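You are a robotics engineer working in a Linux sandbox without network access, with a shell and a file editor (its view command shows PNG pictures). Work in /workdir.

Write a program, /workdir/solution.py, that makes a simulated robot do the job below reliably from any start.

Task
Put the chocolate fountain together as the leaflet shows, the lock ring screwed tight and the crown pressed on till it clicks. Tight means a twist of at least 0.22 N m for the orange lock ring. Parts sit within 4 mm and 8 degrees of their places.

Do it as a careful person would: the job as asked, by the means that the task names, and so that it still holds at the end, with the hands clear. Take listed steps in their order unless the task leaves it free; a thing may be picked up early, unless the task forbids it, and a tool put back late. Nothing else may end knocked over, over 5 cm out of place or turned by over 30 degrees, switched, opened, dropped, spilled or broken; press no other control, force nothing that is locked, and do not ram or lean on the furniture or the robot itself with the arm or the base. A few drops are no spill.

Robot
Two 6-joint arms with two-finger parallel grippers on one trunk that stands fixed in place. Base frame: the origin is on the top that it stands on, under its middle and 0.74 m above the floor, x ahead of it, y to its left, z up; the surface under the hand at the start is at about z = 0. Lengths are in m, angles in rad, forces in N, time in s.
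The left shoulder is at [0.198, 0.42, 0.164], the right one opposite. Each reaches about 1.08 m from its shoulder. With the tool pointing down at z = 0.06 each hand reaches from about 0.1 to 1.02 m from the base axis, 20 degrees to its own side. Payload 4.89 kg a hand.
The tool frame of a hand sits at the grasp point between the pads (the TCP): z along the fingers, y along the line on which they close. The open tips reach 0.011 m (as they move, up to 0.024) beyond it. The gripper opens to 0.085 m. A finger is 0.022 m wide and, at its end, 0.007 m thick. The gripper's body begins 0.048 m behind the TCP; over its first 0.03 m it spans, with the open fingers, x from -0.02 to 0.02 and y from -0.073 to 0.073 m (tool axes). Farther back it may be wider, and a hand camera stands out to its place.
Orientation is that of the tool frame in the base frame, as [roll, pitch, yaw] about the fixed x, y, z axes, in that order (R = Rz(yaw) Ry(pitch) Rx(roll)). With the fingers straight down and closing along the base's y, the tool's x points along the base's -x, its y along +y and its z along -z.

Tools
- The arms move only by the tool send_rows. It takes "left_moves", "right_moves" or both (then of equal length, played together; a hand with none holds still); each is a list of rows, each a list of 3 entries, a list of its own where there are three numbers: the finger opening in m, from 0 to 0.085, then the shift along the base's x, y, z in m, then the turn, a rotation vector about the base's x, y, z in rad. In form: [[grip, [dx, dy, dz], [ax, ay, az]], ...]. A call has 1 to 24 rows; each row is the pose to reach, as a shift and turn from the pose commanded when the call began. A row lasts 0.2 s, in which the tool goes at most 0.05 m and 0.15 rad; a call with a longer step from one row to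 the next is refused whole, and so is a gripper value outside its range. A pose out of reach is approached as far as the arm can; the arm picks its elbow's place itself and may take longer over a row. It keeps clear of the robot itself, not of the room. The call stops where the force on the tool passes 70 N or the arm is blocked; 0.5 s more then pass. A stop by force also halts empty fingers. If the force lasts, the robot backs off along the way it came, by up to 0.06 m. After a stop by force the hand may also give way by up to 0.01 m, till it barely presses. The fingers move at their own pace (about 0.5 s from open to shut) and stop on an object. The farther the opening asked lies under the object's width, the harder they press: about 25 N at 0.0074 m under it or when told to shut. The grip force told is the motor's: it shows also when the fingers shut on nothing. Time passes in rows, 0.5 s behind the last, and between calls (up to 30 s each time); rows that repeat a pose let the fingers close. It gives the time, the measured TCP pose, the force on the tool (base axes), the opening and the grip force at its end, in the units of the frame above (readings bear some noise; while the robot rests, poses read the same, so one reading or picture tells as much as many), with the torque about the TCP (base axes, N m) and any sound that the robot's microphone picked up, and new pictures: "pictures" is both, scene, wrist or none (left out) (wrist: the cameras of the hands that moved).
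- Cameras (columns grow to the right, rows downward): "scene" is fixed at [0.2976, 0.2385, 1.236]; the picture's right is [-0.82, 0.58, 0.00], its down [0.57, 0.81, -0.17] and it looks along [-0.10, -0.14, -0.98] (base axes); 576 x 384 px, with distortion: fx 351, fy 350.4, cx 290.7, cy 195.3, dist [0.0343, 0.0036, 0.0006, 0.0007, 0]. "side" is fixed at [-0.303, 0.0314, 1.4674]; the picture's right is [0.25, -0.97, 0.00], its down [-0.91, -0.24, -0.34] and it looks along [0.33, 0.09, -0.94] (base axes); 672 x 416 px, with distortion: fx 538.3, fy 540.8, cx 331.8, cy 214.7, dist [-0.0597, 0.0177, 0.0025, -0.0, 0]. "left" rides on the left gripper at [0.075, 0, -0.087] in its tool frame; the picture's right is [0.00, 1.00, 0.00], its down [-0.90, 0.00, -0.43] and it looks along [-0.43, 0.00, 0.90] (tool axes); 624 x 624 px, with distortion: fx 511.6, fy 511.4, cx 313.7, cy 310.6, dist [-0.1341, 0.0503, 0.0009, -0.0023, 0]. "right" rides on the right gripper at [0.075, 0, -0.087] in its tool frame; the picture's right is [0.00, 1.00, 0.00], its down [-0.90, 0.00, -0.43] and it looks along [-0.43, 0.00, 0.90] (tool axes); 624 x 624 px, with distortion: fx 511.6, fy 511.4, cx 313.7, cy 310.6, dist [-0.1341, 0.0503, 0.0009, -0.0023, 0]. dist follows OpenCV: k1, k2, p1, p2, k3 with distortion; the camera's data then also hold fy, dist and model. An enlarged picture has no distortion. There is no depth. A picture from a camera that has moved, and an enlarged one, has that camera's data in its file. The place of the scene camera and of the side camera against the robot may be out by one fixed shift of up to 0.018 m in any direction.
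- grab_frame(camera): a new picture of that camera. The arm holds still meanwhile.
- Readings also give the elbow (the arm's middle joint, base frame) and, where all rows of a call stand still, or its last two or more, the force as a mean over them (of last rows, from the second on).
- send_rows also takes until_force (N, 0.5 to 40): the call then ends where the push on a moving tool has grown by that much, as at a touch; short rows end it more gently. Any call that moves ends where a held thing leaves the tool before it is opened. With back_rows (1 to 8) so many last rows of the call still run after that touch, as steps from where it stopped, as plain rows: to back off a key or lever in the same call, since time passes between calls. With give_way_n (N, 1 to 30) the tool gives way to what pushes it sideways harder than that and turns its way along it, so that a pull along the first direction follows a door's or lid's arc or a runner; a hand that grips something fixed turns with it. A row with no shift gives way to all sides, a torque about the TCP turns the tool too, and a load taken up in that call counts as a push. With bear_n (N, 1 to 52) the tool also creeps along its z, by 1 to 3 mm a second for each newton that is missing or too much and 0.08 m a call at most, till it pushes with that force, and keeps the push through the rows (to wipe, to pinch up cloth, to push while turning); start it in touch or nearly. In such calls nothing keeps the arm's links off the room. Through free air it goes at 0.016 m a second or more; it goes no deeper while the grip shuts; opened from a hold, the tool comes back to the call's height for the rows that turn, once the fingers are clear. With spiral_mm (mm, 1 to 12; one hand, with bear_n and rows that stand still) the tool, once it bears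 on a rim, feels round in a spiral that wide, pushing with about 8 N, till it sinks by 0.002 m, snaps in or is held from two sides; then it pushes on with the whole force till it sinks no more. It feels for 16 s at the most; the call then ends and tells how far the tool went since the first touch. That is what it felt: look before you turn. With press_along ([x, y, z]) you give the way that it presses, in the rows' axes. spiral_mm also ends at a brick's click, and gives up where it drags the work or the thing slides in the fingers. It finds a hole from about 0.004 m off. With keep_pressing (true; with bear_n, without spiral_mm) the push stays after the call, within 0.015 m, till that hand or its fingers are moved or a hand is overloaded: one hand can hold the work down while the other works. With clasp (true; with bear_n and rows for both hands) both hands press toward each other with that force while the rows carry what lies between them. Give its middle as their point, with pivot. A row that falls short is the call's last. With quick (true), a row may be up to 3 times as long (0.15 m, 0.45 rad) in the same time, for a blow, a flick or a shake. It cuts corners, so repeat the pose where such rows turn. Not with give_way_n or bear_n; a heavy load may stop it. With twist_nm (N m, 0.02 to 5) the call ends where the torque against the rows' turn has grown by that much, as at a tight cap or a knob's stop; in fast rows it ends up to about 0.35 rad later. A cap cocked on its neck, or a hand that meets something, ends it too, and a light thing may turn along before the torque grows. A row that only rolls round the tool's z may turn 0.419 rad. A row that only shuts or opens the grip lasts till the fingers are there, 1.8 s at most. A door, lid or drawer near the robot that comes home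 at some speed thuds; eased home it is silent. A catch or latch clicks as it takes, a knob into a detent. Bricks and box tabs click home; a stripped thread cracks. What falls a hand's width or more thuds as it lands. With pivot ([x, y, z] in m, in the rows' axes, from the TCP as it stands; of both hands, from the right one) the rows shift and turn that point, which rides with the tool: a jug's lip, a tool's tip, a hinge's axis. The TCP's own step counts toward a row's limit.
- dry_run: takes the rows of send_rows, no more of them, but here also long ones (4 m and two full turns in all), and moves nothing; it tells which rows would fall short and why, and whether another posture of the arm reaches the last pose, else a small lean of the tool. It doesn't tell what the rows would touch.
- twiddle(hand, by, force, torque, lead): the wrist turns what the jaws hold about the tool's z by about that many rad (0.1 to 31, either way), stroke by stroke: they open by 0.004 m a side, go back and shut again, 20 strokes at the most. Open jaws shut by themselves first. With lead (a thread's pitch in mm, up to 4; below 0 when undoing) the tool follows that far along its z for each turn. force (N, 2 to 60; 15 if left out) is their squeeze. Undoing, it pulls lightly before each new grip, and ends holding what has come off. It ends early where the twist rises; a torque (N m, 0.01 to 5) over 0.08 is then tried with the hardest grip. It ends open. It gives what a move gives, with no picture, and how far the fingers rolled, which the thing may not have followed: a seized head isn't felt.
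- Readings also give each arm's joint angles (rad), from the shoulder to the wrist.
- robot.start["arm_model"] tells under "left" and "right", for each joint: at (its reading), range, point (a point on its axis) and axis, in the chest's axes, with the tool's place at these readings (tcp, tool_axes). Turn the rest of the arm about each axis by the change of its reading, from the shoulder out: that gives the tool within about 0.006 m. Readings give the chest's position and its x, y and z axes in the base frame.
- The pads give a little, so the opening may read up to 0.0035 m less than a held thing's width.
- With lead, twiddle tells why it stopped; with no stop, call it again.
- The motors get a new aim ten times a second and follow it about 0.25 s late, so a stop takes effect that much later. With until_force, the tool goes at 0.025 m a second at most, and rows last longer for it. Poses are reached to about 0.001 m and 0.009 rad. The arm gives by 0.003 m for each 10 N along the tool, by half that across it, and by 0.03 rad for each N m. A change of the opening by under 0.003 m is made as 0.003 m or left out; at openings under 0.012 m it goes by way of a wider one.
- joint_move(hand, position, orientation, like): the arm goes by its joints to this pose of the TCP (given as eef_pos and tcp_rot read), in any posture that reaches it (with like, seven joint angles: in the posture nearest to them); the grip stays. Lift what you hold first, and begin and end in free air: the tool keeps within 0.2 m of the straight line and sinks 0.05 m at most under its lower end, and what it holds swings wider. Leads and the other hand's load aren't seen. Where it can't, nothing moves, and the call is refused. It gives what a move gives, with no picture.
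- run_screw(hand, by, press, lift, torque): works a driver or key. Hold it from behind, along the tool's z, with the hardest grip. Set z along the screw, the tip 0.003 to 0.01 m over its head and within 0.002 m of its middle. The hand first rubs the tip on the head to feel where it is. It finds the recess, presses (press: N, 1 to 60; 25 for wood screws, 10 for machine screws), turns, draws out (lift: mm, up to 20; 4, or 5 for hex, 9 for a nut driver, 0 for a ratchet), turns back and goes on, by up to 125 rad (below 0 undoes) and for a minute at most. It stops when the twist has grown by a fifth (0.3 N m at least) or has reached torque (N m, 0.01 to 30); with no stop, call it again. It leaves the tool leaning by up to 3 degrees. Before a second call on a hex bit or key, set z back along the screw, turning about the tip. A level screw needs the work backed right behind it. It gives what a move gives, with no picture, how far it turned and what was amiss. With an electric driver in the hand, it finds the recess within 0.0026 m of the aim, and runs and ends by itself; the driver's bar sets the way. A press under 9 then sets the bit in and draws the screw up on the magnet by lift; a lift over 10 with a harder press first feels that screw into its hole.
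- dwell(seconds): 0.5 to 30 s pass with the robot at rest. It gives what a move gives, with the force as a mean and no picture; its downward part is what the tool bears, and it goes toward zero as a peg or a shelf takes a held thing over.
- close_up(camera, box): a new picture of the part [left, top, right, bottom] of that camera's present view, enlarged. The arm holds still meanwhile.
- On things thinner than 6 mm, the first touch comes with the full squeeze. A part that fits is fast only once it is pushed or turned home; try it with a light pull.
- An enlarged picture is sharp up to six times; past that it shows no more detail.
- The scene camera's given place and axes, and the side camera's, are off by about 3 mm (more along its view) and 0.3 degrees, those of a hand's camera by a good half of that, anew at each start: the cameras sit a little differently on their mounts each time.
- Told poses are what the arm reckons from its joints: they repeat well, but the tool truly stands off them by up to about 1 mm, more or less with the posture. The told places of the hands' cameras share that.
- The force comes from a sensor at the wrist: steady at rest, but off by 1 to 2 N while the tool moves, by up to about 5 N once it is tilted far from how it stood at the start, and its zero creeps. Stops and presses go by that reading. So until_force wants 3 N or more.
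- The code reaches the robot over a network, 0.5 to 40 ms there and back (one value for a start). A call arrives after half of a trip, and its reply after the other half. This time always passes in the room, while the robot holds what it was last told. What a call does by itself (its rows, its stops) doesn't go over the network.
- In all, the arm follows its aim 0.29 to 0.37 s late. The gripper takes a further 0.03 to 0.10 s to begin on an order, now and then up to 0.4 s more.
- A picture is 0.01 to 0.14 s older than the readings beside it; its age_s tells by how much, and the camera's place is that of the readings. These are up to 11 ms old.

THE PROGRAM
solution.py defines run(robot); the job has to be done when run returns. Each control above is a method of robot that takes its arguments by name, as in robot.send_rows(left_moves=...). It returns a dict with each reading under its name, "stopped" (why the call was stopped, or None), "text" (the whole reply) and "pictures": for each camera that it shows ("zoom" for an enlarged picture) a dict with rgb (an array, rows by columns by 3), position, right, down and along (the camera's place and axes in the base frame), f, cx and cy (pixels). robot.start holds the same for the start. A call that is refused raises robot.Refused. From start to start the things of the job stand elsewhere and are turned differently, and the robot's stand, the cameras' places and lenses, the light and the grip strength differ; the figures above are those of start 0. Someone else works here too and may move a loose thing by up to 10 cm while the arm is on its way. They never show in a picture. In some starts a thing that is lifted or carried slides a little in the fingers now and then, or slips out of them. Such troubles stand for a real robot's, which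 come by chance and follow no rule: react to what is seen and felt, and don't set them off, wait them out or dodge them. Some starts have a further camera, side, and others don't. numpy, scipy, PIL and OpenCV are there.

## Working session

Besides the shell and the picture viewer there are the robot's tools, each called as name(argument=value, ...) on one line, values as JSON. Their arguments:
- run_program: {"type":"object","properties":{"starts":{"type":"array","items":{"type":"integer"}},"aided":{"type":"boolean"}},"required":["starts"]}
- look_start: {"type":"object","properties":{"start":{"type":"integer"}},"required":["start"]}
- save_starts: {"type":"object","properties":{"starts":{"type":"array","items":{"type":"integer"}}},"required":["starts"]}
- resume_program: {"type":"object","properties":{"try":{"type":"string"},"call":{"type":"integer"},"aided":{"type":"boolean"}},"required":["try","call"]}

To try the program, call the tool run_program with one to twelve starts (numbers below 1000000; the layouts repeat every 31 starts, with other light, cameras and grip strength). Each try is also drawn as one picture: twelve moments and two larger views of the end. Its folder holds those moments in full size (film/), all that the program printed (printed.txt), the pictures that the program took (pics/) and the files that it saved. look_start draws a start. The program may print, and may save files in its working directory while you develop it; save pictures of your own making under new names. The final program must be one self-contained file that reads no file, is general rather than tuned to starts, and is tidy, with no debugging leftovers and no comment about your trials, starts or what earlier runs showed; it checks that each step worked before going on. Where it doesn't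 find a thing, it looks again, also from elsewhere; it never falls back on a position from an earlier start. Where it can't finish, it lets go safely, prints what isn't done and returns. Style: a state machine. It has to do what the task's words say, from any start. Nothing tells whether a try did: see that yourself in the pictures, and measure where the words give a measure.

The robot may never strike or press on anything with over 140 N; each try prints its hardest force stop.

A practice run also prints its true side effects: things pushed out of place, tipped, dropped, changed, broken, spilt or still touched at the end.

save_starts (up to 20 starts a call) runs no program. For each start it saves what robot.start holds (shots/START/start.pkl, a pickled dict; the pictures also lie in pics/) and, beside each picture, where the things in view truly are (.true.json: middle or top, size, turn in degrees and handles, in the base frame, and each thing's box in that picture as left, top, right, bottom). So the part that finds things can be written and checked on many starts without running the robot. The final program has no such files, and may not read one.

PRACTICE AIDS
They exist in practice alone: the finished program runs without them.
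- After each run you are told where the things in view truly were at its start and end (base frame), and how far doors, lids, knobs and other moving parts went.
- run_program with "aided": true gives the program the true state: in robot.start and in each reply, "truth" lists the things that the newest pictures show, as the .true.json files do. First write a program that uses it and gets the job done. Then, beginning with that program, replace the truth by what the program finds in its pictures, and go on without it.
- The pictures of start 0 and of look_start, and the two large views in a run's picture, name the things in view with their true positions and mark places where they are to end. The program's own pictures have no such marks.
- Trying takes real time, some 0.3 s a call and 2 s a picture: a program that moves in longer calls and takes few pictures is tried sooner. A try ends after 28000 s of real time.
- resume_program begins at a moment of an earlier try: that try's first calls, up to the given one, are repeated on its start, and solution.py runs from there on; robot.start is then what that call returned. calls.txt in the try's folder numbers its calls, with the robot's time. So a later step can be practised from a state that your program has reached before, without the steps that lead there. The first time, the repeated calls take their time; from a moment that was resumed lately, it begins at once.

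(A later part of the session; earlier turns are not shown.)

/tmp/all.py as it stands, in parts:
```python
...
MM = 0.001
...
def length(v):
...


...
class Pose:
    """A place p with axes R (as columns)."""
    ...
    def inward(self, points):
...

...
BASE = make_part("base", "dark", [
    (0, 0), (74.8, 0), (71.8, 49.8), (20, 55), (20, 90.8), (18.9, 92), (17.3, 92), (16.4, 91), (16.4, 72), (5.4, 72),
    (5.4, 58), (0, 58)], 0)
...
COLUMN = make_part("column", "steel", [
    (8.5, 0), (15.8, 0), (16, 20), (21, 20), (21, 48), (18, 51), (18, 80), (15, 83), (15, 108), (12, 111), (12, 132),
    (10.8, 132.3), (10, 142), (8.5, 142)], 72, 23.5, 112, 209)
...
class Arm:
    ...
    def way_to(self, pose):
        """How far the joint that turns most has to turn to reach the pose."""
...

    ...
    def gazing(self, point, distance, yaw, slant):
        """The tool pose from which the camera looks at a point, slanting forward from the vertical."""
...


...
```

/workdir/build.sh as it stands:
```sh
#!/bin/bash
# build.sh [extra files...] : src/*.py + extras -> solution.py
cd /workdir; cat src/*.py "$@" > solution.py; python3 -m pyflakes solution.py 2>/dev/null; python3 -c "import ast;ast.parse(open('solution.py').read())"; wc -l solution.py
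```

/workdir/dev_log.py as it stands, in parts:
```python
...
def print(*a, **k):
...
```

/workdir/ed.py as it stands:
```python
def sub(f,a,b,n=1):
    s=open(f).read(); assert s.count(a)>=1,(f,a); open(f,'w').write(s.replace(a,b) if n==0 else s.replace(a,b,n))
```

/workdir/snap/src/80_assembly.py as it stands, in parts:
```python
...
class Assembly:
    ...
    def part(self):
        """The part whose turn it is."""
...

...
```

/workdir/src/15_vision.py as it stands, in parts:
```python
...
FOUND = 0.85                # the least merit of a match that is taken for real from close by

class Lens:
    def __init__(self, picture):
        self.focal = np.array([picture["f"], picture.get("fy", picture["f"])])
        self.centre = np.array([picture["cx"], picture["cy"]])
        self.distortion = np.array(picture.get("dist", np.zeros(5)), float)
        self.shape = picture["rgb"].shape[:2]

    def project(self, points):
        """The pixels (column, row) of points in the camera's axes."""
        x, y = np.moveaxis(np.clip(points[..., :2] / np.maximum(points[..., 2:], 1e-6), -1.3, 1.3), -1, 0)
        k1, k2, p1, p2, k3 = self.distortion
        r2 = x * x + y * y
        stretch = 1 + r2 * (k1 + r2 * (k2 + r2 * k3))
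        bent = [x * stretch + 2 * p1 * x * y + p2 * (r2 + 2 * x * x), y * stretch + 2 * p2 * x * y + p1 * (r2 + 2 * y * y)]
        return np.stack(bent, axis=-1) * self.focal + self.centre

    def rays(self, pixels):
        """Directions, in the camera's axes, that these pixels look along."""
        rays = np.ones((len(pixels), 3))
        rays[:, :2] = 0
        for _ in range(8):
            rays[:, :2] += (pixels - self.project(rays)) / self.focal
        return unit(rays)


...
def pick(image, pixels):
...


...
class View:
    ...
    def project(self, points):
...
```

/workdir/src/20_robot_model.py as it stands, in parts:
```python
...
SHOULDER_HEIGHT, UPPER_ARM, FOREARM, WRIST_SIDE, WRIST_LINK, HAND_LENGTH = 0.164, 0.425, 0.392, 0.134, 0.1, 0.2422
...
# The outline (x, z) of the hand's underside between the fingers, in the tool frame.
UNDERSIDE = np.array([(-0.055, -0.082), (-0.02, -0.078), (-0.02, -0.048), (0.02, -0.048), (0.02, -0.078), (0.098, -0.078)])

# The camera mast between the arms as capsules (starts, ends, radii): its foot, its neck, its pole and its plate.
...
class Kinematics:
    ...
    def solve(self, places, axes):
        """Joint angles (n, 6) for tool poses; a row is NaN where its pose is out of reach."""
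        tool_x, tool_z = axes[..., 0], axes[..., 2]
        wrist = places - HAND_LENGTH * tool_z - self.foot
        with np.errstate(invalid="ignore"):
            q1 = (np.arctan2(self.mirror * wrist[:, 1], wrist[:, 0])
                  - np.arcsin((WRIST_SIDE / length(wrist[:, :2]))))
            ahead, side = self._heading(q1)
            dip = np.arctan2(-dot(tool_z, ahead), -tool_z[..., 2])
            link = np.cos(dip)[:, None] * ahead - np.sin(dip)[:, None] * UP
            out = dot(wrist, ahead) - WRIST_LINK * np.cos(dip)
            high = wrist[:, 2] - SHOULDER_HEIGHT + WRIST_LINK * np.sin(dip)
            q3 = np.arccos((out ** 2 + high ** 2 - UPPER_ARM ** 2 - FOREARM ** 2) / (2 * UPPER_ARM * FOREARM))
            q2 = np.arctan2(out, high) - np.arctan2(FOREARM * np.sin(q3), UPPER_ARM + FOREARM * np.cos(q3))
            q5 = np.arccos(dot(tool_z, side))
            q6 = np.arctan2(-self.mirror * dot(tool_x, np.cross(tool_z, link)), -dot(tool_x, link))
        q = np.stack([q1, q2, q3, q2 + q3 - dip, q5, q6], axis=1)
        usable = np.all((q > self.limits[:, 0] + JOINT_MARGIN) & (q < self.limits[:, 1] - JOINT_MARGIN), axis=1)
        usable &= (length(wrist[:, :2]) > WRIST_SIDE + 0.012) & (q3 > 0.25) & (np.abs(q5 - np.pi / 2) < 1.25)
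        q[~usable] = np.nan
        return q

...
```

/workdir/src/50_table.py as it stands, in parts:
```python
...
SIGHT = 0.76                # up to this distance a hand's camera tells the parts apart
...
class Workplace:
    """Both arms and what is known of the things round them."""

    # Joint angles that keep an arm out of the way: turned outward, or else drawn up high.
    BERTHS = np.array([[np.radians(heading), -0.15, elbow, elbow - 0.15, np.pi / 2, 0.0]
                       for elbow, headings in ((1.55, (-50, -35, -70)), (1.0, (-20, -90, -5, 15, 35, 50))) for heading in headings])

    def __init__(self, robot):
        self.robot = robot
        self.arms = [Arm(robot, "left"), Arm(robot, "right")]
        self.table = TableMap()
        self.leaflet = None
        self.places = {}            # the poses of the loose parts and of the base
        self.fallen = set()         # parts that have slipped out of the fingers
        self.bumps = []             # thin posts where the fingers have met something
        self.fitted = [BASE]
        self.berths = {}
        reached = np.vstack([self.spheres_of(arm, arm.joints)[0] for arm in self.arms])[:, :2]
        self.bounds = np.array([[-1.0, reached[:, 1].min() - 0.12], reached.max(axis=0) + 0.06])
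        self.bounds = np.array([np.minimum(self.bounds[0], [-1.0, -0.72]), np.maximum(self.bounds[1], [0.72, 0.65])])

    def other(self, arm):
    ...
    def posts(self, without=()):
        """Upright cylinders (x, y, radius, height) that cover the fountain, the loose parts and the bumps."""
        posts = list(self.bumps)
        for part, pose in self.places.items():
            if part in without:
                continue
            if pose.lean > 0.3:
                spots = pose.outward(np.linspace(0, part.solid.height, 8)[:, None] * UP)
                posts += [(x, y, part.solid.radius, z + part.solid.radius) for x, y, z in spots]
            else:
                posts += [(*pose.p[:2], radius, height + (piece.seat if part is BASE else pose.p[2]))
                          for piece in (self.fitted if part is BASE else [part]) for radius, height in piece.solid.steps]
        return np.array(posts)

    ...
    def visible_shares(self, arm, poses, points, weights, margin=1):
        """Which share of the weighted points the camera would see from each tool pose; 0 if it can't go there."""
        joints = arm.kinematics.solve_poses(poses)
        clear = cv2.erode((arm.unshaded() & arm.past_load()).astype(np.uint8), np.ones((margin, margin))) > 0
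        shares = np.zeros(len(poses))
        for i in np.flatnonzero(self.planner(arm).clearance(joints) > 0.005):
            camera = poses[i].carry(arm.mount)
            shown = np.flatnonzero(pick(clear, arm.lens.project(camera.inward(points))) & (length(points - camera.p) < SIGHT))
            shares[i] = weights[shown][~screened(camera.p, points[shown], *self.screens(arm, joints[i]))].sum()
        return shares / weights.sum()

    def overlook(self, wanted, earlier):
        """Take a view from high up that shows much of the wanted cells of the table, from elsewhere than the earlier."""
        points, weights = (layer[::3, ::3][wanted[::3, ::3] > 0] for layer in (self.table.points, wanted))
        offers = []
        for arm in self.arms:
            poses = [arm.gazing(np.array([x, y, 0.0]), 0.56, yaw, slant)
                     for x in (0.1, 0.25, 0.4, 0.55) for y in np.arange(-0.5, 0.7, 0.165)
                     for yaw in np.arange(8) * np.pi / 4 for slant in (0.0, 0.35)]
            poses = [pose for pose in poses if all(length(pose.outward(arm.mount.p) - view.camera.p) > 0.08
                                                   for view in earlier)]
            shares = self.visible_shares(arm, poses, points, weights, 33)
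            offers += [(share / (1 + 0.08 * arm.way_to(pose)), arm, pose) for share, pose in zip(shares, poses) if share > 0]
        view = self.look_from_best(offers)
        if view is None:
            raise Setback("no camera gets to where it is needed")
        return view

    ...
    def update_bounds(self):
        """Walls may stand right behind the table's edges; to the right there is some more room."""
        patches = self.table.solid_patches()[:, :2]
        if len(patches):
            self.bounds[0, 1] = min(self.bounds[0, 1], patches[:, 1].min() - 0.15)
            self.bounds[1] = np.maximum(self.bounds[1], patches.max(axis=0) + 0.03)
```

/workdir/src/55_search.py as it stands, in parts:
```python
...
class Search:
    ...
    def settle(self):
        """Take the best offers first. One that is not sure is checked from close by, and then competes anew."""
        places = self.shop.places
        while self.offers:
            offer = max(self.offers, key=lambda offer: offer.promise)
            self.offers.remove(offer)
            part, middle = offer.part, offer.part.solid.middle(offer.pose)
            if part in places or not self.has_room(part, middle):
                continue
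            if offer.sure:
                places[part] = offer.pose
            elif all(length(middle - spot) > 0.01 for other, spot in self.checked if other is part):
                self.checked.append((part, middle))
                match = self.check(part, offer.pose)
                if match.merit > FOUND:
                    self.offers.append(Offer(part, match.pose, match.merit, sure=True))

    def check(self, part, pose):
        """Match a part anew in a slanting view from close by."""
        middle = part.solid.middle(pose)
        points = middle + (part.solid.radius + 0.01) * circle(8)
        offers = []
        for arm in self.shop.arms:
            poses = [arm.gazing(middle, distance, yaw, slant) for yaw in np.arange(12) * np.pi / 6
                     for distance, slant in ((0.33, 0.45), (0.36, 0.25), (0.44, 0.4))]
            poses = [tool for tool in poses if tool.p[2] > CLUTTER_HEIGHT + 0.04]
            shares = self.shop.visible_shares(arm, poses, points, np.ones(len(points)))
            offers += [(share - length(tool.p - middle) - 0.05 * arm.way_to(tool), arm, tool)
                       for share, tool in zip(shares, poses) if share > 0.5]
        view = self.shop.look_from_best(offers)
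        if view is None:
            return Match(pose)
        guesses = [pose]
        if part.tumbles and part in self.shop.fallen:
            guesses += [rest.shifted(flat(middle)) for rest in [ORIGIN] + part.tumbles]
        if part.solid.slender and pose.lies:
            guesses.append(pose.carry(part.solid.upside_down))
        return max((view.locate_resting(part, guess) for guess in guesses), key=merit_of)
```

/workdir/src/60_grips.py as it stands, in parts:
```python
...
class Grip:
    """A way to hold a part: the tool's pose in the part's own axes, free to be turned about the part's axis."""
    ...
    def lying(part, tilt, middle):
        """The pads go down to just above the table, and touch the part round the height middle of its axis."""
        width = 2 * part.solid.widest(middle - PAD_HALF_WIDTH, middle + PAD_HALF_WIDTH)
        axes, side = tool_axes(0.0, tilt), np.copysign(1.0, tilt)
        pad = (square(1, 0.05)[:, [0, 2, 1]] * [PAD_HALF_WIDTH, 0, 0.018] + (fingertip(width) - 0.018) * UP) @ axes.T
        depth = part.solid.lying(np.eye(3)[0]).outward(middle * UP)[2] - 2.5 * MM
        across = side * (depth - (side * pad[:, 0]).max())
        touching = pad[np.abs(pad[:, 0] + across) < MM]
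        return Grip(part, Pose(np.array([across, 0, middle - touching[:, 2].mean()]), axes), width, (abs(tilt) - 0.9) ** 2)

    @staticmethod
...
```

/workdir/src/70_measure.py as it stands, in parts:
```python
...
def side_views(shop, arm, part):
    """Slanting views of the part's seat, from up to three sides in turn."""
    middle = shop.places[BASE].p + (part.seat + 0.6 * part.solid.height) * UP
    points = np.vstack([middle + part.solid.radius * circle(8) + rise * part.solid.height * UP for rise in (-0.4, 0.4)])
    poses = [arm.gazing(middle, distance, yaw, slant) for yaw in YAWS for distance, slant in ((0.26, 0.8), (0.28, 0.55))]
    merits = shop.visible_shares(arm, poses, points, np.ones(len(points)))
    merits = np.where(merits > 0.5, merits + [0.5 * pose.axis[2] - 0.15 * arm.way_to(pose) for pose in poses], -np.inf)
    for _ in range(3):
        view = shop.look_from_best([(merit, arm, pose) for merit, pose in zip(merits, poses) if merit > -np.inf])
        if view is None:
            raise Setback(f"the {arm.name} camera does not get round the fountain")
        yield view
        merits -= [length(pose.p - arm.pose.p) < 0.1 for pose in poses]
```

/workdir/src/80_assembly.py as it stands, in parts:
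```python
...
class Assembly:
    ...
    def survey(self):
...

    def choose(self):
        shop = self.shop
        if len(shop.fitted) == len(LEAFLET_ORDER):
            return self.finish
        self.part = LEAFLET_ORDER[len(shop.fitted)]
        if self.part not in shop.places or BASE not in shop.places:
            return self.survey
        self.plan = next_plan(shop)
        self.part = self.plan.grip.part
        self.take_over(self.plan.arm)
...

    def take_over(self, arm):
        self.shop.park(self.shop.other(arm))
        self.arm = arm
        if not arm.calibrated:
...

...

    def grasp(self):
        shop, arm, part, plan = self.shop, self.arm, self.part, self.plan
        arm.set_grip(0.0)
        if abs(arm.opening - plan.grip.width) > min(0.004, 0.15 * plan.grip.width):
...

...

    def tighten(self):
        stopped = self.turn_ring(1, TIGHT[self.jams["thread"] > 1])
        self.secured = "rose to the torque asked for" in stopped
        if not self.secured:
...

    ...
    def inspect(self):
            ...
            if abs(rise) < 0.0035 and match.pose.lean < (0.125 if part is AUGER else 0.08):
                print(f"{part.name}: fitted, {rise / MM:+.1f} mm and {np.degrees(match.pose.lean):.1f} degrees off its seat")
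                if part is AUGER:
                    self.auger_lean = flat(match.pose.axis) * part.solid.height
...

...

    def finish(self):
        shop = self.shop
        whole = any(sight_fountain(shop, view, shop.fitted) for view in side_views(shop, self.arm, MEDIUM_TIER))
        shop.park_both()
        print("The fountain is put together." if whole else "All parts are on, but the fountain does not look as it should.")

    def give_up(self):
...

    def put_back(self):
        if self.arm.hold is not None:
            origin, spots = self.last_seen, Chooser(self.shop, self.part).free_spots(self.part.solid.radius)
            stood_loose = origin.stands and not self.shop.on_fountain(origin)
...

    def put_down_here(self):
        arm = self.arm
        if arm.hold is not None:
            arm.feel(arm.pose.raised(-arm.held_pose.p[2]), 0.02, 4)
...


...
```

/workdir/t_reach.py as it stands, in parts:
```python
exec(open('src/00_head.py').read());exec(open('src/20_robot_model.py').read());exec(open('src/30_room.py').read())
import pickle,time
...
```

```bash
cd /workdir && python3 - <<'E'
from ed import sub
sub('src/15_vision.py','''        bent = [x * stretch + 2 * p1 * x * y + p2 * (r2 + 2 * x * x), y * stretch + 2 * p2 * x * y + p1 * (r2 + 2 * y * y)]
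''','''        bent = [x * stretch + 2 * p1 * x * y + p2 * (r2 + 2 * x * x),
                y * stretch + 2 * p2 * x * y + p1 * (r2 + 2 * y * y)]
''')
sub('src/15_vision.py','''class Lens:
''','''class Lens:
    """How a camera maps directions to pixels."""

''')
sub('src/20_robot_model.py','''UNDERSIDE = np.array([(-0.055, -0.082), (-0.02, -0.078), (-0.02, -0.048), (0.02, -0.048), (0.02, -0.078), (0.098, -0.078)])
''','''UNDERSIDE = MM * np.array([(-55, -82), (-20, -78), (-20, -48), (20, -48), (20, -78), (98, -78)])
''')
sub('src/20_robot_model.py','''            q1 = (np.arctan2(self.mirror * wrist[:, 1], wrist[:, 0])
                  - np.arcsin((WRIST_SIDE / length(wrist[:, :2]))))
''','''            q1 = np.arctan2(self.mirror * wrist[:, 1], wrist[:, 0]) - np.arcsin(WRIST_SIDE / length(wrist[:, :2]))
''')
sub('src/50_table.py','''                       for elbow, headings in ((1.55, (-50, -35, -70)), (1.0, (-20, -90, -5, 15, 35, 50))) for heading in headings])
''','''                       for elbow, headings in ((1.55, (-50, -35, -70)), (1.0, (-20, -90, -5, 15, 35, 50)))
                       for heading in headings])
''')
sub('src/50_table.py','''                posts += [(*pose.p[:2], radius, height + (piece.seat if part is BASE else pose.p[2]))
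                          for piece in (self.fitted if part is BASE else [part]) for radius, height in piece.solid.steps]
''','''                pieces = [(piece, piece.seat) for piece in self.fitted] if part is BASE else [(part, pose.p[2])]
                posts += [(*pose.p[:2], radius, foot + height)
                          for piece, foot in pieces for radius, height in piece.solid.steps]
''')
sub('src/50_table.py','''            shown = np.flatnonzero(pick(clear, arm.lens.project(camera.inward(points))) & (length(points - camera.p) < SIGHT))
''','''            pixels = arm.lens.project(camera.inward(points))
            shown = np.flatnonzero(pick(clear, pixels) & (length(points - camera.p) < SIGHT))
''')
sub('src/50_table.py','''"""Take a view from high up that shows much of the wanted cells of the table, from elsewhere than the earlier."""''','''"""Take a view from high up, and from elsewhere than the earlier ones, that shows most of the wanted cells."""''')
sub('src/50_table.py','''            offers += [(share / (1 + 0.08 * arm.way_to(pose)), arm, pose) for share, pose in zip(shares, poses) if share > 0]
''','''            offers += [(share / (1 + 0.08 * arm.way_to(pose)), arm, pose)
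                       for share, pose in zip(shares, poses) if share > 0]
''')
sub('src/50_table.py','''        self.bounds = np.array([[-1.0, reached[:, 1].min() - 0.12], reached.max(axis=0) + 0.06])
        self.bounds = np.array([np.minimum(self.bounds[0], [-1.0, -0.72]), np.maximum(self.bounds[1], [0.72, 0.65])])
''','''        self.bounds = np.array([[-1.0, min(reached[:, 1].min() - 0.12, -0.72)],
                                np.maximum(reached.max(axis=0) + 0.06, [0.72, 0.65])])
''')
sub('src/50_table.py','''"""Walls may stand right behind the table's edges; to the right there is some more room."""''','''"""Let the arms go as far as the table has been seen to reach, since walls may stand beyond it."""''')
sub('src/60_grips.py','''        return Grip(part, Pose(np.array([across, 0, middle - touching[:, 2].mean()]), axes), width, (abs(tilt) - 0.9) ** 2)
''','''        tool = Pose(np.array([across, 0, middle - touching[:, 2].mean()]), axes)
        return Grip(part, tool, width, cost=(abs(tilt) - 0.9) ** 2)
''')
sub('src/70_measure.py','''    poses = [arm.gazing(middle, distance, yaw, slant) for yaw in YAWS for distance, slant in ((0.26, 0.8), (0.28, 0.55))]
''','''    poses = [arm.gazing(middle, distance, yaw, slant)
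             for yaw in YAWS for distance, slant in ((0.26, 0.8), (0.28, 0.55))]
''')
sub('src/80_assembly.py','''                print(f"{part.name}: fitted, {rise / MM:+.1f} mm and {np.degrees(match.pose.lean):.1f} degrees off its seat")
''','''                print(f"{part.name}: fitted ({rise / MM:+.1f} mm, {np.degrees(match.pose.lean):.1f} degrees of lean)")
''')
sub('src/80_assembly.py','''        print("The fountain is put together." if whole else "All parts are on, but the fountain does not look as it should.")
''','''        print("The fountain is put together." if whole else "All parts are on, but the last look does not confirm it.")
''')
sub('src/55_search.py','''                if match.merit > FOUND:
''','''                mirrors_table = part is COLUMN and match.pose.stands      # then only its edges tell
                if match.confirms if mirrors_table else match.merit > FOUND:
''')
E
awk 'length>120{print FILENAME":"FNR": "length}' src/*.py; sed -n 1,45p src/80_assembly.py
```

```text
# ------------------------------------------------------------------------------------------- the state machine

THREAD_START = 0.083        # the lock ring's foot rests here before it is screwed down
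THREAD_PITCH_MM = 3.0
TIGHT = (0.35, 0.28)        # N m, well over the twist that the task asks for; the second if the fingers slip


class Assembly:
    """The job. Each state is a method that does one step, checks it and returns the next state."""

    SETBACKS = 12           # so many are put up with for each part; having to set it down counts as one

    def __init__(self, robot):
        self.robot = robot
        self.shop = Workplace(robot)
        self.part, self.arm, self.plan = BASIN, self.shop.arms[0], None
        self.setbacks, self.jams = Counter(), Counter()
        self.last_seen = None               # the pose in which the part was seen or held last
        self.secured = False                # whether the part has been screwed tight or has clicked
        self.auger_lean = np.zeros(3)       # how far the top of the fitted auger stands off the axis

    def run(self):
        state = self.survey
        while state is not None:
            state = self.attempt(state)
            if state is not None and self.setbacks[self.part] > self.SETBACKS:
                state = self.give_up()

    def attempt(self, state):
        try:
            return state()
        except (Setback, self.robot.Refused) as setback:
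            self.note(setback)
            return self.recover

    def note(self, setback):
        print(f"{self.part.name}: {setback}")
        self.setbacks[self.part] += 1

    # Finding and taking a part

    def survey(self):
        self.shop.park_both()
```

```bash
cd /workdir && python3 - <<'E'
from ed import sub
f='src/80_assembly.py'
sub(f,'''    """The job. Each state is a method that does one step, checks it and returns the next state."""
''','''    """The job. Each state is a method that does one step, checks it and returns the next state.

    The main round, once for each part after the survey, and followed by finish:
        choose -> approach -> reach -> grasp -> carry -> align -> insert -> inspect -> choose
    A part that has to be stood up or handed over:     grasp -> set_down -> choose
    The lock ring:                                     inspect -> tighten (or loosen) -> inspect
    A crown that has not clicked:                      inspect -> press -> inspect
    A setback in any state:                            recover -> carry, set_down, inspect, search or choose
    Too many setbacks:                                 give_up
    """
''')
sub(f,'''        try:
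            return state()
        except (Setback, self.robot.Refused) as setback:
''','''        """Whatever goes wrong counts as a setback, so that the program never ends with a part in the air."""
        try:
            return state()
        except Exception as setback:
''')
sub(f,'''    def survey(self):
''','''    def survey(self):
        """Look over the whole table for the leaflet and for all parts whose places are not known."""
''')
sub(f,'''    def choose(self):
''','''    def choose(self):
        """Pick the next part, the arm and the grip."""
''')
sub(f,'''    def take_over(self, arm):
''','''    def take_over(self, arm):
        """Make this arm the working one, with the other out of its way."""
''')
sub(f,'''    def grasp(self):
''','''    def grasp(self):
        """Shut the fingers, see by their opening that they hold the part, and lift it."""
''')
sub(f,'''    def tighten(self):
''','''    def tighten(self):
        """Screw the lock ring down till the twist has risen to the wanted torque."""
''')
sub(f,'''    def finish(self):
''','''    def finish(self):
        """Look at the whole fountain once more, and get the hands clear."""
''')
sub(f,'''    def put_back(self):
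''','''    def put_back(self):
        """Set a held part down where it stood, or else on a free spot."""
''')
sub(f,'''    def put_down_here(self):
''','''    def put_down_here(self):
        """Lower a part that is still held till it touches, and let go."""
''')
E
grep -n "def attempt" -A8 dev_fault.py dev_log.py | head; ./build.sh; cp -r src snap/src10; awk 'length>120' solution.py; grep -n "#" solution.py | grep -v "# ---" | cut -c1-150; python3 -c "import solution"
```

```text
2243 solution.py
283:    seat: float                 # the height of its foot above the table once it is fitted
285:    grip_low: float = 0.0       # the fingertips go down to here
286:    mouth: float = 0.0          # the height of its foot above the table when it first meets the fountain
332:BLOCK_FLOOR = 6 * MM        # the floor of the drying block's holes
344:FOUND = 0.85                # the least merit of a match that is taken for real from close by
403:    doubt: float = np.inf       # how far its place may be off
404:    shown: float = 0.0          # the share of its outline that was in view
628:GAZE = 0.22                 # the middle of what the fingers leave free of a picture lies this far from the tool's z
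630:# The outline (x, z) of the hand's underside between the fingers, in the tool frame.
633:# The camera mast between the arms as capsules (starts, ends, radii): its foot, its neck, its pole and its plate.
765:LEAFLET_TOP = np.array([0.153, 0.0, 0.265])     # the upper edge of its leaning face, from the lower one
766:CLUTTER_HEIGHT = 0.16       # nothing loose on the table is taller
772:    other_arm: tuple            # its capsules
773:    posts: np.ndarray           # upright cylinders on the table: x, y, radius, height
774:    leaflet: Pose               # the middle of its lower edge, x pointing away from the robot; or None
775:    bounds: np.ndarray          # the least and the greatest x and y
802:    SHUN = 0.15                 # the joints keep this far from a shunned posture
930:    pose: Pose                  # its pose in the tool frame
931:    rest: Pose                  # the pose in which it is to be put down, were that at the origin
968:    COARSE = 4                  # masks are worked out for every so many pixels
977:        self.shunned = []           # postures that it has failed to get to
1131:SIGHT = 0.76                # up to this distance a hand's camera tells the parts apart
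1189:    # Joint angles that keep an arm out of the way: turned outward, or else drawn up high.
1199:        self.places = {}            # the poses of the loose parts and of the base
1200:        self.fallen = set()         # parts that have slipped out of the fingers
1201:        self.bumps = []             # thin posts where the fingers have met something
1394:        self.checked = []       # (part, place) for what has been looked at from close by
1461:                mirrors_table = part is COLUMN and match.pose.stands      # then only its edges tell
1490:HOVER = 0.085               # a part is measured from this far above its grip
1491:GAPS = (0.012, 0.006)       # the open fingers leave this much room on each side of a part; less where it is tight
1503:    rest: Pose = ORIGIN         # how the part is put down
1584:    tool: Pose                  # the tool's pose when it takes the part
1585:    put: Pose                   # and when it puts it down
1586:    spot: np.ndarray = None     # a place on the table, if the part can't go to the fountain in one move
1804:    by_its_rim = part is CROWN              # then it can also rock from side to side
1877:THREAD_START = 0.083        # the lock ring's foot rests here before it is screwed down
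1879:TIGHT = (0.35, 0.28)        # N m, well over the twist that the task asks for; the second if the fingers slip
1894:    SETBACKS = 12           # so many are put up with for each part; having to set it down counts as one
1901:        self.last_seen = None               # the pose in which the part was seen or held last
1902:        self.secured = False                # whether the part has been screwed tight or has clicked
1903:        self.auger_lean = np.zeros(3)       # how far the top of the fitted auger stands off the axis
1924:    # Finding and taking a part
2032:    # Fitting it
2186:    # Setbacks and endings
```

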